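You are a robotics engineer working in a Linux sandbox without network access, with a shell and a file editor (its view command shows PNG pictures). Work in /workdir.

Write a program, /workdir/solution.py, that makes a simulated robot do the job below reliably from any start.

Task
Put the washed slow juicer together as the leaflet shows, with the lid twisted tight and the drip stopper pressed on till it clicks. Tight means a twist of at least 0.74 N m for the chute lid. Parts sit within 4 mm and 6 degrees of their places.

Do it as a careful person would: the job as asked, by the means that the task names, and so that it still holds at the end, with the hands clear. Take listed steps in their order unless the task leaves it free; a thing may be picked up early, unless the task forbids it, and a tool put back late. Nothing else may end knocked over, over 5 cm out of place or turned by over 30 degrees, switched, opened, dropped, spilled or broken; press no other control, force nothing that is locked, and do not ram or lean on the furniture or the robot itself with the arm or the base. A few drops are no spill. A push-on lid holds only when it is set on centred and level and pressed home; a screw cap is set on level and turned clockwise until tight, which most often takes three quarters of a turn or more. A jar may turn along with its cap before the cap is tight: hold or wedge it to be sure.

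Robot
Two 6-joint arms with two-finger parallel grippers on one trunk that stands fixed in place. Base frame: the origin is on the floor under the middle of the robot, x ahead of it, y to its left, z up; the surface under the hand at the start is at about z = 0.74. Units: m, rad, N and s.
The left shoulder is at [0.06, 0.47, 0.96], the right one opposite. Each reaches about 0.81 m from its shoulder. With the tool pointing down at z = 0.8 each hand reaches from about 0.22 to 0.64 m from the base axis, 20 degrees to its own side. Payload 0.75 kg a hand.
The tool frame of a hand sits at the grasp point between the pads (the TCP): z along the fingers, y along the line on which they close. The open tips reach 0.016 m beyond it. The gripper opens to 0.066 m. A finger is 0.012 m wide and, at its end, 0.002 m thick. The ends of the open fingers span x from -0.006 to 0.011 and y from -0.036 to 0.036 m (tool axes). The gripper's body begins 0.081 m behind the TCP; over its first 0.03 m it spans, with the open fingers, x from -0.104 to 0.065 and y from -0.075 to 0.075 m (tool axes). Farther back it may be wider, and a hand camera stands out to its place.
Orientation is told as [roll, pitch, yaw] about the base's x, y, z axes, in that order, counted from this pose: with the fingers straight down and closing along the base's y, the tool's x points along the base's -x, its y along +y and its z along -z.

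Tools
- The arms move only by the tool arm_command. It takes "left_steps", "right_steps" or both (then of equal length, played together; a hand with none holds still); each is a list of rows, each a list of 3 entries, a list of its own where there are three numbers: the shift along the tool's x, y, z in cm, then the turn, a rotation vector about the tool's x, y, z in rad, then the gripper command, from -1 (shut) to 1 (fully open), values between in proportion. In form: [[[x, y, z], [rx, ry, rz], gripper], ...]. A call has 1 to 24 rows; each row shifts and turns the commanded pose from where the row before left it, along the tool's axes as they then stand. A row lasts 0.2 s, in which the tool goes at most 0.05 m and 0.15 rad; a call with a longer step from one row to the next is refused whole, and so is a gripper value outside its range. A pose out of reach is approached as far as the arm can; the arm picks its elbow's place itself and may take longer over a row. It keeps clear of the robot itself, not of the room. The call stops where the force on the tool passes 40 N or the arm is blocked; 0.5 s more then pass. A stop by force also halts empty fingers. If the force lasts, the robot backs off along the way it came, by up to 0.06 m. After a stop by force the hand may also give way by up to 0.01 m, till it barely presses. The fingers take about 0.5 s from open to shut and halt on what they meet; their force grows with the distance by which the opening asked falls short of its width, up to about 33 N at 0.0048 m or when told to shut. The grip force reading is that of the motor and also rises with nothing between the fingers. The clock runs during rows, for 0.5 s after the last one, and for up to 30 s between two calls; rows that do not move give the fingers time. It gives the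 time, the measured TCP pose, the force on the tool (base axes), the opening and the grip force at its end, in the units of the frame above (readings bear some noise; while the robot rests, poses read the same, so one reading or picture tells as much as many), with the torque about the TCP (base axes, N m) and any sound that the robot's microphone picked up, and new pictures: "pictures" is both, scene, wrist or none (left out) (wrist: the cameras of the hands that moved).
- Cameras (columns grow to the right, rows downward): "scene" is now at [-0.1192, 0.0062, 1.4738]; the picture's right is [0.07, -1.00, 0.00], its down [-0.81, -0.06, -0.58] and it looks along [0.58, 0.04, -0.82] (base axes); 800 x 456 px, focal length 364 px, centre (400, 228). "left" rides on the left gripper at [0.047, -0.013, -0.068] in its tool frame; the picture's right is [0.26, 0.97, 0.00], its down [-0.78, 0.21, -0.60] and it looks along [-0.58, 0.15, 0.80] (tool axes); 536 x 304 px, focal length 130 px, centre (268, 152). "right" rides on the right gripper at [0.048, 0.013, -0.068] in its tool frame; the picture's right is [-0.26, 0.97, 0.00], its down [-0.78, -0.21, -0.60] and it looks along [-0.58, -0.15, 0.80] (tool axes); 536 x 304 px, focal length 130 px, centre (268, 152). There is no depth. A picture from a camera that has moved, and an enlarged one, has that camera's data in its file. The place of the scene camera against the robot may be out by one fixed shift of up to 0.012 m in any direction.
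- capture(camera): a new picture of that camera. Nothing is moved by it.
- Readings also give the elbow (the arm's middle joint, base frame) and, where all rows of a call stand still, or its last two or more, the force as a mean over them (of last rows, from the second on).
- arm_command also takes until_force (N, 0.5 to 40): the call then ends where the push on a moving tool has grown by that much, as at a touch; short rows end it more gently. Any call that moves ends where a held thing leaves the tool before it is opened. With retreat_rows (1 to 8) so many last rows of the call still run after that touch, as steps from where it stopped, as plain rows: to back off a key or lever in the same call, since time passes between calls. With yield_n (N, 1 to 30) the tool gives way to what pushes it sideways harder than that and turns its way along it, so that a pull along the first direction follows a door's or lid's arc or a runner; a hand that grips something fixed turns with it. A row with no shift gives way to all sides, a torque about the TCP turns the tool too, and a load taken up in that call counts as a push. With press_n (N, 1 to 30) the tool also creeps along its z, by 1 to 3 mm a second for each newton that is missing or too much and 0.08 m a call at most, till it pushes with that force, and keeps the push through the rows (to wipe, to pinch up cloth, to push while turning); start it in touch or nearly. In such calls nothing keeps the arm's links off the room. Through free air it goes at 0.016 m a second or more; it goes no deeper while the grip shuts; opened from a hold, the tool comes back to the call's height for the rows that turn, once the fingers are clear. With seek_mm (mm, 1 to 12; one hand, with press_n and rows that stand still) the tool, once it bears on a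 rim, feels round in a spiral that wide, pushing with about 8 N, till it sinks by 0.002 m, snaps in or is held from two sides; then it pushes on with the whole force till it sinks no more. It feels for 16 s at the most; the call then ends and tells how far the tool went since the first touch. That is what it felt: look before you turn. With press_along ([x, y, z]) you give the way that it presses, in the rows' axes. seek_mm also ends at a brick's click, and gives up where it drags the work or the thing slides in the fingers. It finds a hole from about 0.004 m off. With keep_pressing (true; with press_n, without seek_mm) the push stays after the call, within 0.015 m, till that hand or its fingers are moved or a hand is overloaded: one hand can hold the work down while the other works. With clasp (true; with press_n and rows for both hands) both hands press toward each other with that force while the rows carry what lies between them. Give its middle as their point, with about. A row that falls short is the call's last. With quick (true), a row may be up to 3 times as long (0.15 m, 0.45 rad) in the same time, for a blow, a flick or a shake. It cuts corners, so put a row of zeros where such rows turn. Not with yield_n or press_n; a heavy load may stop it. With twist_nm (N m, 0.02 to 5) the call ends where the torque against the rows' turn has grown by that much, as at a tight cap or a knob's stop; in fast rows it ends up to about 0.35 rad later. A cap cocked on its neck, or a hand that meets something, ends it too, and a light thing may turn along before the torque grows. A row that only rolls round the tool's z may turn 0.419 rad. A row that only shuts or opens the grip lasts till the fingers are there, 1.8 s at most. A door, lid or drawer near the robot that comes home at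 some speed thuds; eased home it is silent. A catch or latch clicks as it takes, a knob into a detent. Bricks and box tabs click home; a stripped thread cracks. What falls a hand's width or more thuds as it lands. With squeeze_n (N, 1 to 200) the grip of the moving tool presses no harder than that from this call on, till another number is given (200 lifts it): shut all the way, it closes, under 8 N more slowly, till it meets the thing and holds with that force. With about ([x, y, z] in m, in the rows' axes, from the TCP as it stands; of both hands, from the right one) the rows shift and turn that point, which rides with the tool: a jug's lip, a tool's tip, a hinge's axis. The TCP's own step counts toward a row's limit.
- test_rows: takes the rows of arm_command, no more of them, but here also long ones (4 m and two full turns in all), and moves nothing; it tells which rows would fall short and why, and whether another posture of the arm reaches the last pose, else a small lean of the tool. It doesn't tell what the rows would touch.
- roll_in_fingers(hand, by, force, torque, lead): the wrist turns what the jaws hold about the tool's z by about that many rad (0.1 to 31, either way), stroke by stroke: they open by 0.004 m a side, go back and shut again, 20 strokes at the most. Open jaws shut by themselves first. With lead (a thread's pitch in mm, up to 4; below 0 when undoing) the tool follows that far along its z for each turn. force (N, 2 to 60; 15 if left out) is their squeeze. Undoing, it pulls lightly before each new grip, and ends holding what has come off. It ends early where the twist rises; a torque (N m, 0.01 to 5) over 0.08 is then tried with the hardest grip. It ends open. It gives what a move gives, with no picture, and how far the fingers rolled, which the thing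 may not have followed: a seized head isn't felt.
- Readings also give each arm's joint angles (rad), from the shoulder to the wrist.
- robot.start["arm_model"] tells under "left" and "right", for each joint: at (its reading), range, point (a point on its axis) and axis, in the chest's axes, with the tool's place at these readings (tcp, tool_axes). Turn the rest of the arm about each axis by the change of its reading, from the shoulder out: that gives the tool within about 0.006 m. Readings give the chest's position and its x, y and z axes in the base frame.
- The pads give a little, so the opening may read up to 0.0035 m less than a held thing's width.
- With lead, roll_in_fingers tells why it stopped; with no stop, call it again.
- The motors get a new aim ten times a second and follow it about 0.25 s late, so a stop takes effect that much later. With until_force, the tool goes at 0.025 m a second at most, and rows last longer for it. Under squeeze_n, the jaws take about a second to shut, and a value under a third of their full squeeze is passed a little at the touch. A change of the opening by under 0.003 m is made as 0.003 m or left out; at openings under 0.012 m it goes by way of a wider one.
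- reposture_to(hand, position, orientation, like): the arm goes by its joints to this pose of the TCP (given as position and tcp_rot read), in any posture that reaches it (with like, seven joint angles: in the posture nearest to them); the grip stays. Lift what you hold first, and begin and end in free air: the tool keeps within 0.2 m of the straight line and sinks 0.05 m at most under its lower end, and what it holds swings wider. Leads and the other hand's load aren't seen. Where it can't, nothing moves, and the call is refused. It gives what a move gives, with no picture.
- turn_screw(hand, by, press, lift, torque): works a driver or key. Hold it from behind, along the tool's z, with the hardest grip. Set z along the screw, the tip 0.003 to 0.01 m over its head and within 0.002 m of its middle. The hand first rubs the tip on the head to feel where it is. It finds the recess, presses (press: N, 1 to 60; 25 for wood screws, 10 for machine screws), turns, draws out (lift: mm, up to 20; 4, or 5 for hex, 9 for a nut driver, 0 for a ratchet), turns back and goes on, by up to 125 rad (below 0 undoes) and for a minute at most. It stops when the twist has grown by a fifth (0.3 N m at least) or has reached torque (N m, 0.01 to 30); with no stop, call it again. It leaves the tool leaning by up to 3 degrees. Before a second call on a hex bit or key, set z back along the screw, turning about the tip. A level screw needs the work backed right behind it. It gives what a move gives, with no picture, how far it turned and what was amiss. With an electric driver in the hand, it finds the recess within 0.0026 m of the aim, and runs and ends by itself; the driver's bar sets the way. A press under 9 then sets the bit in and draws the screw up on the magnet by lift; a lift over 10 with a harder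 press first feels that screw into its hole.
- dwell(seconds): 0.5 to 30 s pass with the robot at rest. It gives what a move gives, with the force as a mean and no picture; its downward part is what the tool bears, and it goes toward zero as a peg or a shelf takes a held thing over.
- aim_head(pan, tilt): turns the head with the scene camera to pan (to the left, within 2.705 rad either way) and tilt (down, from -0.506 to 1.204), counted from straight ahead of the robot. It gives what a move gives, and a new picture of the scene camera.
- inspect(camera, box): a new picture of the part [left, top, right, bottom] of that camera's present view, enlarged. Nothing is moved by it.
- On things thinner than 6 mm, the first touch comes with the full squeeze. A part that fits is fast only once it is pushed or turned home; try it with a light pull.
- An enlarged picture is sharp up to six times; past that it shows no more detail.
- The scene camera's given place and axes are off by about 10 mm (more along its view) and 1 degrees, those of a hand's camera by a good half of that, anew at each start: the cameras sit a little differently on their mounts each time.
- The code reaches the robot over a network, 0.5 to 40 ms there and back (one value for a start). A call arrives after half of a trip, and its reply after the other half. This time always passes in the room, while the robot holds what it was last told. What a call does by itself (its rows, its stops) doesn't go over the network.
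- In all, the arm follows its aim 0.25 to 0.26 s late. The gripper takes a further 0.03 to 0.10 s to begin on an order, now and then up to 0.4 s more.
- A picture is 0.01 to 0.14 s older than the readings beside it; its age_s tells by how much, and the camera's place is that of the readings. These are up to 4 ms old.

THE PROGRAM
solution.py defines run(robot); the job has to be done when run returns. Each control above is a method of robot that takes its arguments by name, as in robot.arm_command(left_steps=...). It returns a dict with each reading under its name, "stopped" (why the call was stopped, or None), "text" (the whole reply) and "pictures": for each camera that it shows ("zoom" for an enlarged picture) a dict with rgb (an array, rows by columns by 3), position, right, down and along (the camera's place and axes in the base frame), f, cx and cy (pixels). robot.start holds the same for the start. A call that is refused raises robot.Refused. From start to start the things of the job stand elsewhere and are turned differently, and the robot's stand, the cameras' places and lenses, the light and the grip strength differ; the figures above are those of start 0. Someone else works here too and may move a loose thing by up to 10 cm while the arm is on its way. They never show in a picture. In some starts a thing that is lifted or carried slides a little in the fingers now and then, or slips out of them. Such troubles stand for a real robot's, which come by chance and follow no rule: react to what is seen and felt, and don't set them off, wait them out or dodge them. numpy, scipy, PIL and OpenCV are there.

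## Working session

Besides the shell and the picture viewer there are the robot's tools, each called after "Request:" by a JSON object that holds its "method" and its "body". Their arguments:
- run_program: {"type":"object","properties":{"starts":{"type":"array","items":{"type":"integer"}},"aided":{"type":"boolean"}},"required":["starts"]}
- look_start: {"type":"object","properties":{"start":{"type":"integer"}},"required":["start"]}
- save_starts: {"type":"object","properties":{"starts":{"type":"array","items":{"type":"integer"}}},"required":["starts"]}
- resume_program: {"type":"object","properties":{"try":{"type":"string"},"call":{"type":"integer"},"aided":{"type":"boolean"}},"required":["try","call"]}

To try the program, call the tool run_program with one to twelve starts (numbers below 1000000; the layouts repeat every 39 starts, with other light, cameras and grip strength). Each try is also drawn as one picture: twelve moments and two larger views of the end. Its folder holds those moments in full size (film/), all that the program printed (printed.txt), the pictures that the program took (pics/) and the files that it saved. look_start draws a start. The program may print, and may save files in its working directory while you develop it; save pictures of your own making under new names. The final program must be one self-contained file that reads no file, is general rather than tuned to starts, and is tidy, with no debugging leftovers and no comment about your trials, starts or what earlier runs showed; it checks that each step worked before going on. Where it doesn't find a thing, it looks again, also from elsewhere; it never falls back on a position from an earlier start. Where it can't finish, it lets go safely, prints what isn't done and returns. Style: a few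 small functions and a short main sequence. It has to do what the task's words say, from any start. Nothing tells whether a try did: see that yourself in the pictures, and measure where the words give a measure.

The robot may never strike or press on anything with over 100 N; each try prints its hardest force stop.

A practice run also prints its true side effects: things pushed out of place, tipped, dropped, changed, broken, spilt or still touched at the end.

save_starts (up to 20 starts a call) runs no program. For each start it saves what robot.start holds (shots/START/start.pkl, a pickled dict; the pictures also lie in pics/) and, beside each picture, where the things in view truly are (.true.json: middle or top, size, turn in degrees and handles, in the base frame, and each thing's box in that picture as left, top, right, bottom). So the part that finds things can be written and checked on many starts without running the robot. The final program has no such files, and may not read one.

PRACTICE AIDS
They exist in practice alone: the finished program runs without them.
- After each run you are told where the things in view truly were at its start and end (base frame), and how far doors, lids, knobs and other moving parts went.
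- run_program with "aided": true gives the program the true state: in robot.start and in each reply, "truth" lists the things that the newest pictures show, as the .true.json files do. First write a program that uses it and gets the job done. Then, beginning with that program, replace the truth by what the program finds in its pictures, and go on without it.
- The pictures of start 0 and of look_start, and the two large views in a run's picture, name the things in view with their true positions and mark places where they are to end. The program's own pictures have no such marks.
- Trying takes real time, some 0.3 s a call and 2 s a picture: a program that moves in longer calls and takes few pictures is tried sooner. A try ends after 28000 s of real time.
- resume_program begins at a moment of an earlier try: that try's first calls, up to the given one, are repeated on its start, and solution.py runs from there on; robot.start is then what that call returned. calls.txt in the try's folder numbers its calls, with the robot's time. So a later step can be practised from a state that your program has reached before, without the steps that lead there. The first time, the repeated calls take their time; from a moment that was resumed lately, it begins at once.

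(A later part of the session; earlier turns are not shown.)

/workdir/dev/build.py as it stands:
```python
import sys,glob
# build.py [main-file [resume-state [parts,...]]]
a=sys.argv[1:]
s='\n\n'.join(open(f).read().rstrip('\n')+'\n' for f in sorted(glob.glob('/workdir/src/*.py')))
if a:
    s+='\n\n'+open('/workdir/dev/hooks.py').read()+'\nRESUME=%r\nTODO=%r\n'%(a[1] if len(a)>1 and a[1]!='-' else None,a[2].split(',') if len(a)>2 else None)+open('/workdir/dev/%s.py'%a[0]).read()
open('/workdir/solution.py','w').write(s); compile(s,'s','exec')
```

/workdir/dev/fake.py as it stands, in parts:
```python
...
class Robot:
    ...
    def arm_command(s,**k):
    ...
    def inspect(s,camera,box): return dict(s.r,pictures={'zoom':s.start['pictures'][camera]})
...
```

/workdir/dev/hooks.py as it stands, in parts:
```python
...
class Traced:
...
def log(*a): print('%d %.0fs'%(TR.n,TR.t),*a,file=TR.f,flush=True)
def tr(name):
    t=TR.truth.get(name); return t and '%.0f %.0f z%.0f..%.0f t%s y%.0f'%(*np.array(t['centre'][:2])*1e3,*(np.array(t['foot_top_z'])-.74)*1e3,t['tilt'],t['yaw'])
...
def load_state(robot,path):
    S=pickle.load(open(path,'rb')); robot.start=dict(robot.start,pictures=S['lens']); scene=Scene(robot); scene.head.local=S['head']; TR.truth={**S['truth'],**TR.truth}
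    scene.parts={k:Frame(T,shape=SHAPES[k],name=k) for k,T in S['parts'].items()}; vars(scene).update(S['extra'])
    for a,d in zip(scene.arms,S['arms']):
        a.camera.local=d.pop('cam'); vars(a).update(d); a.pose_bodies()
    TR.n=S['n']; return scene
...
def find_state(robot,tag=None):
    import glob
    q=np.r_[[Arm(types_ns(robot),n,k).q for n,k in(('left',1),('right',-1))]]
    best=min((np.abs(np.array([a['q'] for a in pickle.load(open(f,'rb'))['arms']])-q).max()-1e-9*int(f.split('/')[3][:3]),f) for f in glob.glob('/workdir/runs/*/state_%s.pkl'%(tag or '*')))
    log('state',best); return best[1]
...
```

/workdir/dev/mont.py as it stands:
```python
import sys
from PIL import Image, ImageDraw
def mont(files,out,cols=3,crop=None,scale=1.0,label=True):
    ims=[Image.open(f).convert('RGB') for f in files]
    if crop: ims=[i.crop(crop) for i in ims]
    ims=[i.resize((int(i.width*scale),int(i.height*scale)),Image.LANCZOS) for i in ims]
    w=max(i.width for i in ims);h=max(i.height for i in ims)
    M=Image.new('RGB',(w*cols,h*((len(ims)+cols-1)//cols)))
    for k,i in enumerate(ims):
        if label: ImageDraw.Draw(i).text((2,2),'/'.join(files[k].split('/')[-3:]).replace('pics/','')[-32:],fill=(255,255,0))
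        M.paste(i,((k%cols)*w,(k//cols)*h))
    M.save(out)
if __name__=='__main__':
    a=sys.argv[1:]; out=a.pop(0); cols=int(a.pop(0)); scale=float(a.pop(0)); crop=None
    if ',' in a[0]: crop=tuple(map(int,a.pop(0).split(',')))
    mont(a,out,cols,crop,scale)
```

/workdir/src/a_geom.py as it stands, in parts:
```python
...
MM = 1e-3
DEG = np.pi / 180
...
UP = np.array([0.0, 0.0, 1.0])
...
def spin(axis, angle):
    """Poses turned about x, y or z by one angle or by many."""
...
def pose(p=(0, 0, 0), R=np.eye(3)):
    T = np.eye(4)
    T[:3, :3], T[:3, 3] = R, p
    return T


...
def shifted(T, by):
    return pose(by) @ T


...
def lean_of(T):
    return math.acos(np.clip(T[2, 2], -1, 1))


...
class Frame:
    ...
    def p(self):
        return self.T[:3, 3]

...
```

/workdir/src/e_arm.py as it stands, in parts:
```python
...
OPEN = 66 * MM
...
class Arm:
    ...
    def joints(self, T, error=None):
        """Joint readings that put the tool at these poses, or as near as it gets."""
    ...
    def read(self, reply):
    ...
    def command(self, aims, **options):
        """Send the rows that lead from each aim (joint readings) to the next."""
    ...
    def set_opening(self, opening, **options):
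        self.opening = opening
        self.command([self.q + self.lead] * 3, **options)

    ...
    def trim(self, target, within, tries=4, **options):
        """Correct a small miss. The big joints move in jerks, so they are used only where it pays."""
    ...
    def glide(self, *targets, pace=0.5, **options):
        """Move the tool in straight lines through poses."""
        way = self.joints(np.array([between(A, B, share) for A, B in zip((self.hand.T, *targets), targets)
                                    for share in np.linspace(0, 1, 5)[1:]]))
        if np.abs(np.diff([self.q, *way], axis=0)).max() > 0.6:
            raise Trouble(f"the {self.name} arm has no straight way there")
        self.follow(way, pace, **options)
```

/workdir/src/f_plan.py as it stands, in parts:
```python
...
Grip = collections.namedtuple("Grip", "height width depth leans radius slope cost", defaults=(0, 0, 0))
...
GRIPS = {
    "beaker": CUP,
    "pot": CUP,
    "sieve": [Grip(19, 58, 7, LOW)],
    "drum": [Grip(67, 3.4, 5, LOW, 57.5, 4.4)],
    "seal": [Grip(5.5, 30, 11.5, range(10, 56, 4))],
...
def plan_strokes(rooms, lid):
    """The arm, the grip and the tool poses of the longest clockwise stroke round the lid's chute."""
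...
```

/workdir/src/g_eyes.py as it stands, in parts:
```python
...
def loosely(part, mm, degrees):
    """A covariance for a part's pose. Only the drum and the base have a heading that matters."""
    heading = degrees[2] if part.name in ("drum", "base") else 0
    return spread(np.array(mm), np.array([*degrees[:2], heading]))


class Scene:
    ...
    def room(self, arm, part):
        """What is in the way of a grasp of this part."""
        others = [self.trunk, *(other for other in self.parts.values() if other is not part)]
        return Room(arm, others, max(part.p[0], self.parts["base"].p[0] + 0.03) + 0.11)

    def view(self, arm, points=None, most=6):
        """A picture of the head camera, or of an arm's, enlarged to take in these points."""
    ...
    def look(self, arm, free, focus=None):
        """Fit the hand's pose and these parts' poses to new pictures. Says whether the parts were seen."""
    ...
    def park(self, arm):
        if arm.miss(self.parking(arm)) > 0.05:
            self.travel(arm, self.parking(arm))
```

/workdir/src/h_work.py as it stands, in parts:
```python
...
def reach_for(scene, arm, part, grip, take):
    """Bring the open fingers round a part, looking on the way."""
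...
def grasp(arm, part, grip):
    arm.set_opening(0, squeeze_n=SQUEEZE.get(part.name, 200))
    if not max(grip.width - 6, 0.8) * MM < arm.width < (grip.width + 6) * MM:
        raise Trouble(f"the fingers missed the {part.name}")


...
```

```bash
cd /workdir; cat runs/011_start4/log.txt runs/012_start13/log.txt | cut -c1-220
```

```text
0 325s state (np.float64(0.014605478565277797), '/workdir/runs/009_start4/state_twist.pkl')
275 335s   fit base:0.80 drum:0.49 stop:0.88 cage:0.22 bask:0.34 lid:0.91 | hand [-0.7 -0.4  0.5  0.1 -0.1  0.1] lid [-0.7  0.  -0.   0.   0.  -0. ] 1.2s
275 335s       lid 578.5 62.5 z189.6 t0.0 y-124 | true 578 62 z190..265 t0 y-128
276 339s   glide l x1 miss [-2.   1.2  5.1] 0.6deg F [-11.5  12.4  -2.3] Mz 0.14 w65.8
280 342s   trim l x4 miss [-0.8 -0.1  3.4] 1.1deg F [-3.7  4.1 -3.9] Mz 0.0 w65.8
280 342s lean 50.0 16
281 343s    F [ 3.8 -3.8 -0.1] M [0.26, -0.11, 0.04] w48.6 g 28.5 p [579.7  62.5 984.8] yaw 96.2 lead [ -0.3 -16.3  -1.7  -5.4   4.4   3.5]
282 348s    ! arm_command stopped in row 16 (left hand): the torque grew by the amount asked; the commanded pose is now the measured one
282 348s   glide l x1 miss [-2.   2.5  5. ] 8.6deg F [12.7 -5.7  1.8] Mz -0.22 w48.6
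282 348s    F [12.7 -5.7  1.8] M [0.0, -0.23, -0.22] w48.6 g 29.0 p [580.1  59.  983.2] yaw 14.6 lead [0. 0. 0. 0. 0. 0.]
283 348s    T lid 579 61 z188..263 t0 y153 | drum 569 59 z120..200 t0 y-88 | base 554 61 z0..182 t0 y-88
284 349s    F [12.1 -6.3  2.6] M [0.04, -0.19, -0.25] w48.6 g 28.7 p [580.   59.  983.2] yaw 14.8 lead [ 1.   3.1 -5.6 -1.1  5.7  1.1]
285 350s    F [-12.1   5.7   0.7] M [-0.01, -0.35, 0.12] w48.6 g 29.1 p [579.2  60.4 983.4] yaw 13.9 lead [  6.1  21.6 -24.2  -7.   10.6   7.6]
286 350s    F [-13.8   7.1  -0.1] M [-0.02, -0.26, 0.21] w48.6 g 28.9 p [579.5  60.8 983.6] yaw 13.0 lead [  6.   22.6 -24.4 -11.1  11.4  16.6]
287 351s    F [-15.6   5.3   0.3] M [0.07, -0.34, 0.74] w48.6 g 28.3 p [579.4  61.  983.4] yaw 12.1 lead [  5.6  24.7 -29.3  -9.3  14.2  19.6]
288 351s    T lid 579 63 z188..264 t0 y151 | drum 569 62 z120..201 t0 y-90 | base 554 61 z0..182 t0 y-88
289 352s    F [-16.5   6.5   0.5] M [0.05, -0.29, 0.79] w48.6 g 28.8 p [579.8  60.8 983.4] yaw 11.1 lead [  5.9  22.  -23.3 -12.9  11.   29.2]
290 353s    F [-12.2   4.1   0.7] M [0.14, -0.06, 0.89] w48.6 g 29.0 p [579.7  60.6 983.4] yaw 9.9 lead [  6.3  23.  -25.3 -13.2  12.9  28.9]
291 354s    F [-15.3   4.8   0.6] M [0.1, -0.07, 0.87] w48.6 g 28.7 p [579.6  61.2 983.5] yaw 9.0 lead [  3.8  33.7 -50.8   3.9  29.9  13.2]
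292 354s    T lid 579 64 z188..264 t0 y149 | drum 569 62 z120..201 t0 y-90 | base 554 61 z0..182 t0 y-88
293 354s    F [-15.1   5.4   0.5] M [-0.08, -0.1, 0.89] w48.6 g 28.9 p [579.6  61.2 983.6] yaw 7.8 lead [  4.5  32.4 -45.8  -3.1  25.2  20.6]
294 355s    F [-16.1   6.4   0. ] M [0.08, -0.07, 0.91] w48.6 g 28.9 p [579.6  60.9 983.4] yaw 6.4 lead [  3.6  29.1 -41.3   0.1  20.9  16.4]
295 356s    F [-16.7   6.5   0.8] M [0.11, -0.05, 0.79] w48.6 g 28.9 p [579.5  60.  983.1] yaw 5.2 lead [  5.1  28.6 -41.6  -0.9  23.1  18. ]
296 356s    T lid 579 63 z188..264 t0 y147 | drum 569 62 z120..201 t0 y-90 | base 554 61 z0..182 t0 y-88
297 356s    F [-15.7   5.4   0.3] M [0.05, -0.04, 0.78] w48.6 g 28.9 p [579.3  59.6 983. ] yaw 4.2 lead [  5.8  34.1 -53.3   1.1  30.9  14.9]
298 357s    F [-13.6   4.7   0.3] M [0.05, 0.0, 0.38] w48.3 g 27.5 p [578.5  59.2 983.6] yaw 2.6 lead [  6.6  39.  -61.5   2.6  33.1   2.1]
299 358s    F [-16.    7.1   0. ] M [-0.2, -0.18, 0.31] w47.9 g 27.1 p [578.   58.6 983.5] yaw 0.7 lead [  7.2  30.2 -43.7  -0.5  19.6  -1.1]
300 358s    T lid 578 63 z188..264 t0 y147 | drum 569 62 z120..201 t0 y-90 | base 554 61 z0..182 t0 y-88
301 359s    F [-15.5   5.4  -0.8] M [0.06, -0.21, 0.33] w47.6 g 26.1 p [578.   58.3 983.5] yaw -0.2 lead [  8.1  40.5 -64.2  -0.9  30.4  -2.6]
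302 359s    F [-13.6   4.   -0.4] M [0.07, -0.13, 0.46] w47.6 g 25.9 p [577.8  58.1 983.7] yaw -1.1 lead [   8.9   74.9 -133.     2.6   62.   -25.9]
304 359s   fit lid:0.90 base:0.77 drum:0.22 stop:0.09 cage:0.11 bask:0.19 f:0.40 f:0.93 | hand [ 0.1  0.3  0.5 -0.2  0.4 -0.2] lid [-1.1 -1.  -1.1  0.4 -0.2  0. ] 1.1s
304 359s       lid 578.2 64.2 z188.5 t0.4 y-124 | true 578 64 z188..264 t0 y147
305 362s    F [ 9.3 -4.9  0.7] M [0.05, -0.17, -0.09] w47.6 g 25.6 p [578.6  56.6 982.7] yaw -0.4 lead [ 0.8  0.9 -5.9  4.1  8.9  3.7]
307 363s    T lid 579 63 z188..263 t0 y147 | drum 569 61 z120..200 t0 y-90 | base 554 61 z0..182 t0 y-88
0 306s state (np.float64(0.00572943296477547), '/workdir/runs/009_start13/state_twist.pkl')
230 317s   fit drum:0.45 stop:0.06 cage:0.41 lid:0.94 base:0.83 bask:0.43 f:0.65 | hand [-0.6 -0.  -1.2  0.2 -0.2 -0.1] lid [-0. -0.  0. -0. -0. -0.] 1.4s
230 317s       lid 443.1 -4.3 z189.6 t0.1 y169 | true 443 -5 z190..265 t0 y170
231 321s   glide l x1 miss [-0.8 -0.7  3.2] 0.4deg F [-1.3  1.1  2. ] Mz -0.02 w65.7
232 321s   trim l x1 miss [ 0.1 -0.7  1.5] 0.3deg F [-4.3  8.4 -3.4] Mz 0.05 w65.7
232 321s lean 35.0 20
233 322s    F [  7.1 -14.6   6.2] M [0.53, 0.38, 0.25] w48.6 g 33.1 p [443.8  -4.7 987.2] yaw 95.9 lead [  1.    0.2 -10.   -0.6   3.4   2.2]
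234 326s    ! arm_command stopped in row 14 (left hand): the torque grew by the amount asked; the commanded pose is now the measured one
234 326s   glide l x1 miss [-2.1  0.4  2.1] 29.6deg F [ 7.  -6.7  4.1] Mz -0.17 w48.6
234 326s    F [ 7.  -6.7  4.1] M [0.27, -0.06, -0.17] w48.6 g 32.7 p [444.7  -6.  985.9] yaw 11.6 lead [0. 0. 0. 0. 0. 0.]
235 326s    T lid 444 -5 z188..264 t1 y86 | drum 433 -6 z120..201 t0 y-94 | base 418 -2 z0..182 t0 y-94
236 327s    F [ 6.7 -6.2  3.9] M [0.31, -0.05, -0.18] w48.6 g 32.6 p [444.6  -6.  985.8] yaw 11.6 lead [ 0.6  0.8 -1.8 -1.4  2.1  0.3]
237 328s    F [-7.1  6.1 -0.3] M [-0.19, -0.28, 0.05] w48.6 g 32.8 p [444.   -5.5 985.8] yaw 11.1 lead [  9.1  18.2 -19.3 -12.9  12.9  20. ]
238 328s    F [-7.5  5.8 -0.4] M [-0.13, -0.18, 0.19] w48.6 g 33.1 p [443.8  -4.5 985.9] yaw 9.9 lead [  8.2  20.3 -21.6 -14.   10.5  18. ]
239 329s    F [-10.    7.8   0.9] M [0.0, -0.27, 0.76] w48.6 g 33.1 p [444.3  -3.8 986.2] yaw 9.5 lead [  6.4  23.4 -26.9 -11.8  15.1  30.3]
240 329s    T lid 444 -3 z188..265 t1 y84 | drum 433 -4 z119..202 t1 y-96 | base 418 -2 z0..182 t0 y-94
241 330s    F [-10.2   8.8  -0.3] M [0.04, -0.2, 0.98] w48.6 g 32.7 p [445.   -3.1 986.5] yaw 8.7 lead [  4.1  21.3 -21.3 -11.4   7.8  39.4]
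242 330s    F [-10.3   8.7  -0.2] M [0.07, -0.17, 0.93] w48.6 g 33.0 p [445.4  -3.5 986.5] yaw 7.5 lead [  2.6  17.7 -15.7  -7.1   3.5  39.4]
243 331s    F [-9.5  7.2 -0.2] M [-0.01, 0.0, 0.93] w48.6 g 32.9 p [445.3  -3.3 986.5] yaw 6.7 lead [  3.   23.3 -26.7  -6.4  15.   42.9]
244 331s    T lid 444 -2 z187..266 t1 y82 | drum 433 -3 z119..204 t1 y-96 | base 418 -2 z0..182 t0 y-94
245 332s    F [-10.9   6.6  -0.8] M [0.06, 0.05, 0.94] w48.6 g 32.6 p [445.1  -2.9 986.5] yaw 5.5 lead [  2.   27.8 -36.   -1.6  22.6  36.9]
246 333s    F [-10.7   8.9   0.9] M [0.11, 0.04, 0.92] w48.6 g 32.9 p [445.   -3.2 986.5] yaw 4.2 lead [  3.3  25.4 -30.7  -6.4  17.9  39.8]
247 333s    F [-6.2  3.8 -0.1] M [0.12, 0.08, 0.91] w48.6 g 33.2 p [445.2  -3.8 986.4] yaw 3.0 lead [  3.   22.9 -27.1  -4.2  16.1  40.2]
248 333s    T lid 444 -2 z187..266 t1 y79 | drum 433 -3 z119..204 t1 y-96 | base 418 -2 z0..182 t0 y-94
249 334s    F [-11.9   9.9   0.8] M [0.11, -0.05, 0.94] w48.6 g 33.1 p [444.9  -3.8 986.2] yaw 1.6 lead [  3.4  23.3 -28.   -4.9  16.3  36.6]
250 335s    F [-11.4   7.6   0.3] M [0.0, 0.0, 1.06] w48.6 g 33.2 p [445.   -3.8 986.4] yaw 0.8 lead [  3.7  26.3 -33.4  -4.9  22.3  41.3]
251 336s    F [-11.8   7.3   0.3] M [0.09, -0.05, 1.04] w48.9 g 33.1 p [445.3  -4.1 986.7] yaw -0.6 lead [  3.   23.4 -27.3  -3.6  17.5  38.1]
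252 336s    T lid 444 -2 z187..266 t1 y78 | drum 433 -3 z119..204 t1 y-96 | base 418 -2 z0..182 t0 y-94
253 336s    F [-10.9   7.9   0.2] M [0.07, -0.05, 1.06] w48.9 g 33.2 p [445.2  -4.4 986.8] yaw -2.0 lead [  2.1  23.5 -28.4   0.8  18.6  31.7]
254 337s    F [-10.    6.7   0.5] M [0.05, 0.14, 0.94] w48.9 g 32.5 p [445.6  -4.8 986.9] yaw -3.0 lead [  3.2  16.8 -14.2  -6.1   7.5  43.6]
256 337s   fit lid:0.94 base:0.78 drum:0.29 stop:0.07 cage:0.31 bask:0.04 f:0.65 f:0.91 | hand [ 0.  -0.4  0.8  0.1  0.4  0.1] lid [-0.3 -2.9 -0.6  1.1 -0.9 -0. ] 1.0s
256 337s       lid 444.6 -0.9 z189.1 t1.4 y169 | true 444 -1 z187..267 t2 y78
257 340s    F [ 10.3 -10.5   3.5] M [0.03, -0.18, -0.12] w48.9 g 32.4 p [444.7  -6.4 985.8] yaw -3.1 lead [ 3.4  0.9 -2.6 -3.6  6.9  2.8]
259 341s    T lid 443 -3 z188..263 t0 y78 | drum 433 -4 z120..200 t0 y-96 | base 418 -2 z0..182 t0 y-94
```

```bash
cd /workdir; python3 dev/mont.py view/m.png 2 0.9 runs/010_start4/pics/*zoom.png; ls runs/010_start4/pics
```

```text
130_zoom.json
130_zoom.png
133_zoom.json
133_zoom.png
135_zoom.json
135_zoom.png
137_zoom.json
137_zoom.png
140_zoom.json
140_zoom.png
142_zoom.json
142_zoom.png
144_zoom.json
144_zoom.png
```

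```bash
cd /workdir; grep -h -i -E 'click|heard|sound' runs/*/raw.txt | sort | uniq -c; grep -A19 '^118 ' runs/010_start4/raw.txt; for s in 0 1 9 13; do echo == $s;  awk '/STATE stopper/,/STATE cage/' runs/009_start$s/log.txt | grep -v ' fit ' | cut -c1-200 | tail -14; done
```

```text
      3 heard: thud
118 arm_command {'left_steps': 15, 'press_n': 30, 'press_along': [0.21540902339987772, 0.07712271803706201, 0.9734736971282207], 'keep_pressing': True} 
 time: 149.0
left_position: [0.5051, 0.1208, 0.8984]
left_tcp_rot: [-0.082, -0.232, -0.7]
left_contact_force: [-11.9, 11.1, 32.7]
left_mean force: [-12.23, 10.9, 32.4]
left_still pressing with: 30
left_moment: [0.93, 0.51, 0.09]
left_grip_width: 0.0206
left_grip_force: 29.3
left_joint angles: [0.632, 0.651, 0.0, 1.157, 0.108, 1.11, -0.117]
left_elbow: [0.2449, 0.3351, 1.162]
right_position: [0.2721, -0.5568, 1.1033]
right_tcp_rot: [0.058, -0.034, -0.387]
right_contact_force: [0.1, -1.3, 0.0]
right_mean force: [0.24, -0.01, -0.18]
right_moment: [0.04, -0.01, -0.06]
right_grip_width: 0.0661
right_grip_force: 0.1
right_joint angles: [-0.44, -0.44, 0.0, 1.857, 0.059, 1.695, -0.045]
== 0
104 134s STATE stopper {'arm_command': '49:262s', 'aim_head': '1:6s', 'inspectscene': '33:86s', 'inspectleft': '19:39s', 'inspectright': '2:5s'} cpu 64 mem 195820
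104 134s PLAN stopper left lean 10 flip 0 pinch 0 cost 4.1 drop 0 2.7s
108 146s       stopper 231.1 98.8 z-0.1 t0.0 y-14 | true 232 99 z0..18 t0 y-14
109 148s   glide l x1 miss [-1.9  0.6 -0. ] 0.4deg F [ 0.6 -1.1  3.5] Mz 0.05 w42.2
110 149s   trim l x1 miss [-0.2 -0.4 -0.1] 0.3deg F [-1.2  2.3 -0.1] Mz 0.07 w42.2
112 152s   glide l x1 miss [-0.   0.3  1.3] 0.5deg F [ 0.2  0.8 -5.2] Mz -0.04 w17.2
114 152s       stopper 231.9 97.5 z38.3 t3.3 y-15 | true 233 99 z39..58 t4 y-7
118 160s       stopper 405.0 54.4 z175.9 t0.8 y162 | true 405 53 z175..194 t2 y169
120 160s       stopper 404.2 54.8 z175.8 t1.9 y162 | true 405 53 z175..193 t2 y169
120 160s TROUBLE the stopper is not seen in the fingers
122 165s    ! arm_command heard: thud
123 166s   glide l x1 miss [-0.  -0.6  2.9] 0.4deg F [ 3.6 -4.3 -1.8] Mz 0.05 w30.0
123 166s DONE stopper [ 1.6 30.7  0.8]
123 166s STATE cage {'arm_command': '60:337s', 'aim_head': '1:6s', 'inspectscene': '37:97s', 'inspectleft': '23:49s', 'inspectright': '2:5s'} cpu 72 mem 195820
== 1
96 125s STATE stopper {'arm_command': '47:249s', 'aim_head': '1:6s', 'inspectscene': '30:81s', 'inspectleft': '16:33s', 'inspectright': '2:6s'} cpu 48 mem 188128
96 125s PLAN stopper left lean 10 flip 0 pinch 0 cost 3.3 drop 0 2.0s
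99 133s       stopper 274.4 142.8 z-0.1 t0.0 y-127 | true 275 143 z0..18 t0 y-127
100 135s   glide l x1 miss [ 1.2 -1.3 -1. ] 0.1deg F [-3.5  4.3  3.4] Mz 0.03 w41.8
101 136s   trim l x1 miss [ 0.1  0.3 -1.2] 0.5deg F [ 1.3 -3.2 -1.4] Mz 0.02 w41.8
103 139s   glide l x1 miss [-0.8  1.1  0. ] 0.6deg F [ 0.3 -0.7 -5.4] Mz -0.02 w16.7
105 139s       stopper 275.3 142.2 z40.4 t0.5 y-128 | true 277 142 z41..59 t1 y-126
107 139s       stopper 275.4 142.0 z39.6 t0.6 y-128 | true 278 142 z41..59 t1 y-126
107 139s TROUBLE the stopper is not seen in the fingers
110 144s   glide l x1 miss [-1.1 -2.5  1.1] 0.2deg F [-0.3  0.6 -4.8] Mz -0.04 w29.6
110 144s DONE stopper [ 191.7 -102.5    0.4]
110 144s STATE cage {'arm_command': '55:279s', 'aim_head': '1:6s', 'inspectscene': '33:89s', 'inspectleft': '19:40s', 'inspectright': '2:6s'} cpu 53 mem 188128
== 9
107 135s STATE stopper {'arm_command': '48:226s', 'aim_head': '1:5s', 'inspectscene': '35:85s', 'inspectleft': '10:21s', 'inspectright': '13:30s'} cpu 60 mem 186764
107 135s PLAN stopper left lean 10 flip 0 pinch 0 cost 3.8 drop 0 1.9s
111 147s       stopper 275.8 323.1 z-0.0 t0.0 y0 | true 275 323 z0..18 t0 y0
112 150s   glide l x1 miss [-0.1  0.4  0.3] 0.3deg F [ 1.3 -1.9  2.9] Mz -0.02 w41.7
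114 152s   glide l x1 miss [-1.5  0.6 -1.7] 0.6deg F [-1.   0.5 -5.3] Mz 0.04 w16.7
116 152s       stopper 275.9 322.6 z41.7 t2.3 y0 | true 277 322 z41..60 t1 y0
118 152s       stopper 277.4 324.0 z39.4 t10.5 y0 | true 277 322 z42..60 t1 y0
118 152s TROUBLE the stopper is not seen in the fingers
121 157s   glide l x1 miss [-0.1 -0.   0.3] 0.4deg F [-0.4  0.6 -4.8] Mz 0.08 w29.7
121 157s DONE stopper [ 313.1 -101.2    0.9]
121 157s STATE cage {'arm_command': '56:267s', 'aim_head': '1:5s', 'inspectscene': '38:93s', 'inspectleft': '13:27s', 'inspectright': '13:30s'} cpu 65 mem 186764
== 13
80 109s STATE stopper {'arm_command': '37:200s', 'aim_head': '1:6s', 'inspectscene': '27:69s', 'inspectleft': '13:27s', 'inspectright': '2:5s'} cpu 48 mem 189888
80 109s PLAN stopper left lean 10 flip 0 pinch 0 cost 3.6 drop 0 2.6s
84 120s       stopper 358.3 313.5 z-0.1 t0.0 y-160 | true 358 313 z0..18 t0 y-160
85 123s   glide l x1 miss [-0.  -1.   0.6] 0.4deg F [-0.3 -1.3  2.7] Mz -0.01 w42.0
87 125s   glide l x1 miss [-0.3 -0.2 -0.1] 0.5deg F [ 0.3 -0.3 -5.7] Mz 0.01 w16.2
89 125s       stopper 358.5 317.5 z41.9 t3.1 y-160 | true 359 316 z43..61 t2 y-147
92 130s       stopper 373.0 63.1 z172.6 t0.4 y97 | true 371 61 z173..192 t2 y110
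94 130s       stopper 373.5 62.8 z171.3 t5.7 y97 | true 371 61 z172..191 t2 y110
94 130s TROUBLE the stopper is not seen in the fingers
96 135s    ! arm_command heard: thud
97 136s   glide l x1 miss [ 0.7 -0.2  3.9] 0.7deg F [ 0.6 -0.3 -4.8] Mz 0.12 w30.0
97 136s DONE stopper [ 2.1 27.7  1. ]
97 136s STATE cage {'arm_command': '46:252s', 'aim_head': '1:6s', 'inspectscene': '31:78s', 'inspectleft': '17:36s', 'inspectright': '2:5s'} cpu 57 mem 189888
```

View /workdir/view/m.png

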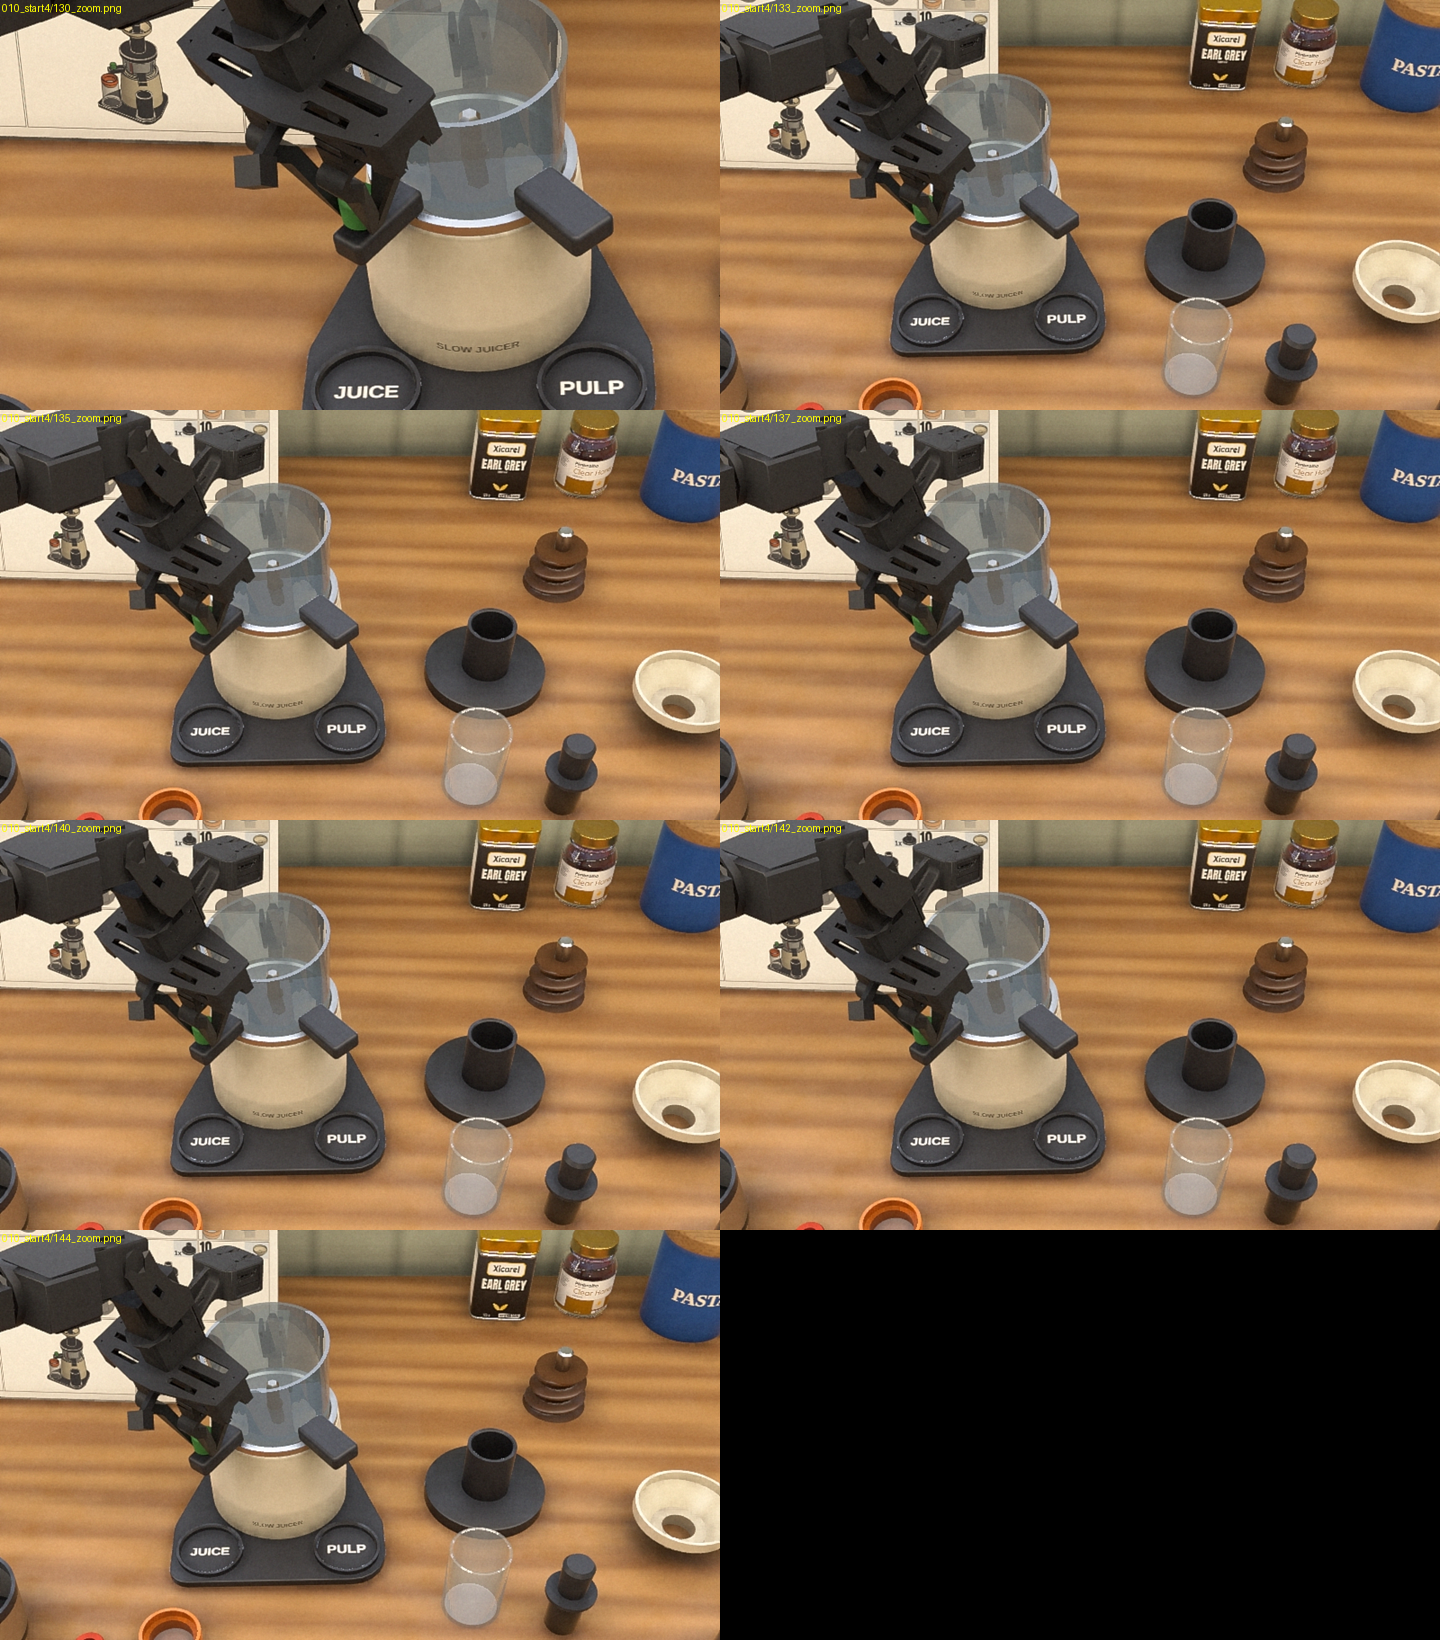

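```bash
cd /workdir; cat > dev/exp2.py <<'E'
def truth(scene,*names):
    scene.robot.inspect(camera='scene',box=[300,120,520,245]); log('   T',' | '.join(n+' '+str(tr(n)) for n in names))
def show(arm):
    r=arm.reply; log('   F',np.array(r[arm.name+'_contact_force']),'M',r[arm.name+'_moment'],'w%.1f'%(arm.width*1e3),'g',r[arm.name+'_grip_force'],'p',arm.hand.p*1e3,'yaw %.1f'%(math.atan2(arm.hand.T[1,1],arm.hand.T[0,1])/DEG),'lead',arm.lead*1e3)
def exp_stopper(robot):
    scene=load_state(robot,find_state(robot,'cage')); st=scene.parts['stopper']
    arm=scene.arms[0]; arm.set_opening(0); down=(arm.hand.T[:3,:3].T@-UP).tolist()
    R=arm.hand.T[:3,:3]; T=pose(st.p+.018*UP-R@[.004,0,.016],R)
    arm.glide(shifted(T,.012*UP)); scene.look(arm,{st:loosely(st,(1,1,1),(1,1,0))})
    T=pose(st.p+.018*UP-R@[.004,0,.016],R); arm.glide(shifted(T,.003*UP)); arm.trim(shifted(T,.003*UP),MM)
    for n in (5,10,15,20,25,30):
        arm.read(robot.arm_command(left_steps=[[[0,0,0],[0,0,0],-1]]*12,press_n=n,press_along=down,keep_pressing=True)); log('press',n); show(arm); truth(scene,'stopper','drum','base')
        if 'click' in arm.reply['text']: break
    scene.view(arm)
    arm.read(robot.arm_command(left_steps=[[(-np.array(down)*.6).tolist(),[0,0,0],-1]]*10)); show(arm); truth(scene,'stopper','drum','base')
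def exp_twist(robot):
    scene=load_state(robot,find_state(robot,'twist'))
    lid = scene.parts["lid"]
    GRIPS['lid']=[Grip(17+5.9*math.sin(L*DEG)+11*math.cos(L*DEG),51,5,[L]) for L in range(20,56,5)]
    arm, grip, stroke = plan_strokes([scene.room(arm, lid) for arm in scene.arms], lid)
    for other in scene.arms:
        if other is not arm: scene.park(other)
    stroke=shifted(stroke,4*MM*UP)
    reach_for(scene, arm, lid, grip, stroke[0]); log('lean',180-lean_of(stroke[0])/DEG,len(stroke))
    down=(arm.hand.T[:3,:3].T@-UP).tolist()
    arm.set_opening(.054)
    arm.command([arm.q+arm.lead]*6,press_n=6,press_along=down); show(arm)
    grasp(arm, lid, grip); show(arm); scene.look(arm,{lid:loosely(lid,(1,1,1),(1,1,0))})
    axis=lid.p.copy(); T0=arm.hand.T
    def about(a): return pose(axis)@spin(Z,-a*DEG)@pose(-axis)@T0
    try: arm.glide(*[about(a) for a in np.linspace(0,78,14)[1:]],pace=1,touching=True,twist_nm=0.3)
    except Stopped: pass
    show(arm); truth(scene,'lid','drum','base')
    T0=arm.hand.T
    arm.command([arm.q+arm.lead]*10,press_n=25,press_along=down,keep_pressing=True); show(arm); truth(scene,'lid','drum','base')
    for k in range(10):
        try: arm.command([arm.joints(about(a)) for a in np.linspace(3*k,3*k+3,4)],press_n=25,press_along=down,keep_pressing=True,twist_nm=2)
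        except Stopped: break
        show(arm); truth(scene,'lid','drum','base')
        if arm.reply[arm.name+'_moment'][2]>1.45 or arm.width<.046: break
    scene.look(arm,{lid:loosely(lid,(2,2,2),(2,2,0))})
    arm.set_opening(OPEN); truth(scene,'lid','drum','base')
def run(robot):
    global TR
    TR=robot=Traced(robot)
    try: (exp_stopper if robot.start['time']<200 else exp_twist)(robot)
    except Exception: log(traceback.format_exc()); print(traceback.format_exc()[-600:])
E
python3 dev/build.py exp2
```

```text
(no output)
```

Request:
{"method": "resume_program", "body": {"try": "009_start4", "call": 271, "aided": true}}

```text
start 4: the program ran to its end; ended at 362 s after 30 calls; force stops 1, the hardest at 40 N; side effects: none; picture: runs/013_start4/film.png
truly, at the start (base frame, m): juicer motor base middle [0.554, 0.061, 0.831], turned -88.0 degrees; juice beaker middle [0.429, -0.133, 0.782], turned -97.0 degrees; pulp pot middle [0.346, -0.368, 0.782], turned 139.0 degrees; froth sieve middle [0.378, 0.156, 0.753], turned 85.0 degrees; juicer drum middle [0.616, 0.315, 0.78], turned -88.0 degrees; shaft seal middle [0.375, 0.235, 0.745], turned 119.0 degrees; wiper cage middle [0.55, 0.51, 0.773], turned -87.0 degrees; strainer basket middle [0.393, 0.343, 0.774], turned 80.0 degrees; juicer auger middle [0.736, -0.261, 0.778], turned -142.0 degrees; fruit hopper middle [0.522, -0.357, 0.763], turned -68.0 degrees; fruit pusher middle [0.409, -0.219, 0.786], turned -36.0 degrees; drip stopper middle [0.419, 0.439, 0.749], turned -126.0 degrees; chute lid middle [0.582, -0.161, 0.777], turned -98.0 degrees
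truly, at the end (base frame, m): juicer motor base middle [0.556, 0.064, 0.831], turned -91.0 degrees; juice beaker middle [0.429, -0.133, 0.782], turned -97.0 degrees; pulp pot middle [0.346, -0.368, 0.782], turned 139.0 degrees; froth sieve middle [0.378, 0.156, 0.753], turned 85.0 degrees; juicer drum middle [0.571, 0.062, 0.9], turned -90.0 degrees; shaft seal middle [0.375, 0.235, 0.745], turned 119.0 degrees; fruit hopper middle [0.522, -0.357, 0.763], turned -68.0 degrees; fruit pusher middle [0.409, -0.219, 0.786], turned -36.0 degrees; drip stopper middle [0.507, 0.123, 0.896], turned -106.0 degrees; chute lid middle [0.581, 0.063, 0.966], turned 155.0 degrees; leaflet middle [0.83, 0.277, 0.873], turned -92.0 degrees
```

Request:
{"method": "resume_program", "body": {"try": "009_start4", "call": 140, "aided": true}}

```text
start 4: the program ran to its end; ended at 188 s after 20 calls; force stops 0; side effects: none; picture: runs/014_start4/film.png
truly, at the start (base frame, m): juicer motor base middle [0.554, 0.061, 0.831], turned -88.0 degrees; juice beaker middle [0.429, -0.133, 0.782], turned -97.0 degrees; pulp pot middle [0.346, -0.368, 0.782], turned 139.0 degrees; froth sieve middle [0.378, 0.156, 0.753], turned 85.0 degrees; juicer drum middle [0.616, 0.315, 0.78], turned -88.0 degrees; shaft seal middle [0.375, 0.235, 0.745], turned 119.0 degrees; wiper cage middle [0.55, 0.51, 0.773], turned -87.0 degrees; strainer basket middle [0.393, 0.343, 0.774], turned 80.0 degrees; juicer auger middle [0.736, -0.261, 0.778], turned -142.0 degrees; fruit hopper middle [0.522, -0.357, 0.763], turned -68.0 degrees; fruit pusher middle [0.409, -0.219, 0.786], turned -36.0 degrees; drip stopper middle [0.419, 0.439, 0.749], turned -126.0 degrees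; chute lid middle [0.582, -0.161, 0.777], turned -98.0 degrees
truly, at the end (base frame, m): juicer motor base middle [0.554, 0.061, 0.831], turned -88.0 degrees; juice beaker middle [0.429, -0.133, 0.782], turned -97.0 degrees; pulp pot middle [0.346, -0.368, 0.782], turned 139.0 degrees; froth sieve middle [0.378, 0.156, 0.753], turned 85.0 degrees; juicer drum middle [0.569, 0.06, 0.9], turned -89.0 degrees; shaft seal middle [0.375, 0.235, 0.745], turned 119.0 degrees; wiper cage middle [0.55, 0.51, 0.773], turned -87.0 degrees; strainer basket middle [0.393, 0.343, 0.774], turned 80.0 degrees; juicer auger middle [0.736, -0.261, 0.778], turned -142.0 degrees; fruit hopper middle [0.522, -0.357, 0.763], turned -68.0 degrees; fruit pusher middle [0.409, -0.219, 0.786], turned -36.0 degrees; drip stopper middle [0.503, 0.119, 0.895], turned -96.0 degrees; chute lid middle [0.582, -0.161, 0.777], turned -98.0 degrees; leaflet middle [0.83, 0.277, 0.873], turned -92.0 degrees
```

```bash
cd /workdir; cat runs/013_start4/log.txt runs/014_start4/log.txt | cut -c1-220
```

```text
0 325s state (np.float64(0.014605478565277797), '/workdir/runs/009_start4/state_twist.pkl')
275 335s   fit base:0.77 drum:0.48 stop:0.85 cage:0.28 bask:0.32 lid:0.92 | hand [-0.9 -0.4  0.4  0.1 -0.1 -0. ] lid [-0.7  0.1 -0.1  0.   0.  -0. ] 1.0s
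275 335s       lid 578.5 62.4 z189.5 t0.0 y-124 | true 578 62 z190..265 t0 y-128
276 338s   glide l x1 miss [-2.4  0.7  1.9] 0.3deg F [-13.5  13.5  -2.7] Mz 0.14 w65.8
277 339s   trim l x1 miss [-0.2  0.1  0.6] 1.0deg F [-5.   5.7 -4. ] Mz 0.04 w65.8
277 339s lean 45.0 16
279 341s    F [  9.2 -11.8   6.3] M [0.2, 0.16, 0.05] w53.9 g 0.6 p [578.5  60.4 964.8] yaw 95.6 lead [  0.3  -6.1 -26.1 -12.3  34.   17.6]
280 342s    F [-7.   7.1 -0.8] M [-0.08, -0.23, -0.21] w48.6 g 28.6 p [578.8  61.3 965. ] yaw 95.7 lead [ -0.1  -2.1 -34.8 -18.1  38.6  23.9]
282 342s   fit drum:0.51 stop:0.54 lid:0.92 base:0.78 cage:0.23 bask:0.41 | hand [ 0.1  0.4  0.1 -0.1 -0.   0.1] lid [ 0.6  0.6  0.  -0.2 -0.  -0. ] 1.3s
282 342s       lid 578.8 61.6 z189.6 t0.2 y-124 | true 579 61 z190..265 t0 y-128
283 350s    ! arm_command stopped in row 14 (left hand): the torque grew by the amount asked; the commanded pose is now the measured one
283 350s   glide l x1 miss [-1.2  0.5  0.9] 6.4deg F [ 7.  -2.6  3.9] Mz -0.37 w48.6
283 350s    F [ 7.  -2.6  3.9] M [0.06, 0.19, -0.37] w48.6 g 29.0 p [579.9  61.  963.8] yaw 23.9 lead [0. 0. 0. 0. 0. 0.]
284 350s    T lid 580 61 z188..265 t1 y160 | drum 570 59 z119..202 t1 y-88 | base 554 61 z0..182 t0 y-89
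285 353s    F [-8.9  8.5 21.6] M [0.16, 0.73, -0.29] w48.6 g 29.4 p [582.5  54.2 964.8] yaw 24.7 lead [  5.1   9.1 -45.6  77.3  86.4 -68. ]
286 353s    T lid 583 53 z187..270 t3 y161 | drum 571 54 z118..208 t3 y-88 | base 555 59 z-2..188 t2 y-89
287 354s    F [-19.7  12.7  22.2] M [0.0, 0.28, 0.47] w48.6 g 29.2 p [583.5  53.4 964.7] yaw 22.7 lead [  6.2  16.7 -68.9  97.  117.  -77.4]
288 354s    T lid 583 53 z187..270 t3 y159 | drum 572 54 z118..208 t3 y-89 | base 556 59 z-3..190 t2 y-89
289 355s    F [-21.4  12.2  23.8] M [-0.1, 0.46, 0.61] w48.6 g 29.1 p [584.7  52.7 964.6] yaw 20.2 lead [  5.   19.2 -79.4 110.4 129.8 -85.4]
290 355s    T lid 585 52 z186..271 t3 y157 | drum 574 54 z118..208 t3 y-91 | base 557 59 z-3..192 t3 y-90
291 356s    F [-20.9  14.   25.2] M [-0.23, 0.64, 0.72] w48.6 g 29.0 p [585.7  51.9 964.9] yaw 17.2 lead [  3.2  15.4 -72.6 110.4 123.5 -80.7]
292 356s    T lid 585 51 z186..272 t3 y154 | drum 574 53 z117..209 t3 y-91 | base 558 59 z-4..193 t3 y-91
293 357s    F [-21.6  14.3  27. ] M [-0.05, 0.8, 0.51] w48.6 g 29.2 p [585.8  52.6 964.6] yaw 14.7 lead [  2.2  27.5 -98.8 115.5 141.3 -87. ]
294 357s    T lid 585 52 z186..271 t3 y154 | drum 574 54 z118..208 t3 y-91 | base 558 59 z-3..192 t3 y-91
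295 358s    F [-23.4  15.6  25.3] M [-0.28, 0.78, 0.54] w49.0 g 29.1 p [585.8  51.9 964.3] yaw 11.4 lead [   1.1   27.6 -100.1  112.6  137.   -90.1]
296 358s    T lid 585 53 z186..270 t3 y154 | drum 574 55 z118..208 t3 y-91 | base 558 60 z-3..191 t3 y-91
297 360s    ! arm_command stops so far: 1, the hardest at 40 N | stopped in row 3 (left hand): the force on the tool passed its limit at 40 N (the readings are from after the stop); the commanded pose is now the measured
299 360s   fit drum:0.25 lid:0.85 base:0.35 stop:0.07 cage:0.19 bask:0.18 f:0.00 f:0.93 | hand [ 0.3  0.  -0.2 -0.1  0.  -0.2] lid [-0.6  5.3  1.7 -2.9  1.  -0. ] 0.8s
299 360s       lid 584.7 57.5 z191.2 t3.2 y-124 | true 585 57 z186..271 t3 y156
300 362s    ! arm_command stops so far: 1, the hardest at 40 N
301 362s    T lid 581 63 z188..263 t0 y155 | drum 571 62 z120..200 t0 y-90 | base 556 64 z0..182 t0 y-91
0 164s state (np.float64(0.010769463280623082), '/workdir/runs/009_start4/state_cage.pkl')
142 166s   glide l x1 miss [ 0.6 -0.2  0.1] 0.2deg F [-9.4  8.3 -1.1] Mz -0.11 w0.0
144 166s   fit base:0.75 drum:0.28 stop:0.95 f:0.40 f:0.78 | hand [ 0.3  0.  -0.6 -0.  -0.1  0.1] stopper [-0.  -0.  -0.1  0.  -0.2  0. ] 0.5s
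144 166s       stopper 502.3 119.2 z147.5 t0.8 y-88 | true 503 119 z147..165 t0 y-96
145 168s   glide l x1 miss [ 0.   0.6 -0.1] 0.1deg F [ 1.5 -1.5  2.6] Mz -0.06 w0.0
146 171s press 5
146 171s    F [-0.4  0.3  8.4] M [0.17, 0.22, -0.04] w0.0 g 23.0 p [503.1 120.  920.6] yaw 50.1 lead [ 6.2 10.8  7.9 -2.6 -0.7  4.9]
147 171s    T stopper 503 119 z144..163 t3 y-96 | drum 568 61 z115..210 t4 y-88 | base 554 61 z0..182 t0 y-88
148 174s press 10
148 174s    F [-1.1 -0.2 13.5] M [0.31, 0.33, 0.0] w0.0 g 22.6 p [502.6 120.6 918.9] yaw 50.1 lead [ 6.2 10.8  7.9 -2.6 -0.7  4.9]
149 174s    T stopper 503 120 z142..162 t4 y-96 | drum 567 61 z113..215 t5 y-89 | base 554 61 z0..182 t0 y-88
150 177s press 15
150 177s    F [-2.3  2.5 17.9] M [0.37, 0.41, -0.02] w0.0 g 22.7 p [503.1 120.3 918.3] yaw 50.3 lead [ 6.2 10.8  7.9 -2.6 -0.7  4.9]
151 177s    T stopper 503 120 z142..161 t1 y-96 | drum 567 61 z113..216 t6 y-89 | base 554 61 z0..182 t0 y-88
152 180s    ! arm_command heard: snap
152 180s press 20
152 180s    F [-7.8  6.6 21.9] M [0.4, 0.43, 0.04] w0.0 g 22.3 p [502.9 121.  917.1] yaw 50.2 lead [ 6.2 10.8  7.9 -2.6 -0.7  4.9]
153 180s    T stopper 503 120 z141..160 t3 y-96 | drum 567 61 z112..216 t6 y-89 | base 554 61 z0..182 t0 y-88
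154 183s press 25
154 183s    F [-11.2   8.1  27.8] M [0.48, 0.56, 0.04] w0.0 g 22.3 p [503.  121.  916.8] yaw 50.3 lead [ 6.2 10.8  7.9 -2.6 -0.7  4.9]
155 183s    T stopper 502 120 z140..160 t4 y-96 | drum 567 61 z112..216 t6 y-89 | base 554 61 z0..182 t0 y-88
156 186s press 30
156 186s    F [-12.1   9.6  33.3] M [0.61, 0.75, 0.0] w0.0 g 22.5 p [503.  120.8 916.5] yaw 50.3 lead [ 6.2 10.8  7.9 -2.6 -0.7  4.9]
157 186s    T stopper 502 120 z140..160 t4 y-96 | drum 567 61 z112..217 t6 y-89 | base 554 61 z0..182 t0 y-88
159 188s    F [-5.6  5.2 -2.4] M [-0.11, -0.04, -0.08] w0.0 g 22.4 p [501.4 122.5 933.1] yaw 50.2 lead [ 6.2 10.8  7.9 -2.6 -0.7  4.9]
160 188s    T stopper 503 119 z146..164 t0 y-96 | drum 569 60 z120..200 t0 y-89 | base 554 61 z0..182 t0 y-88
```

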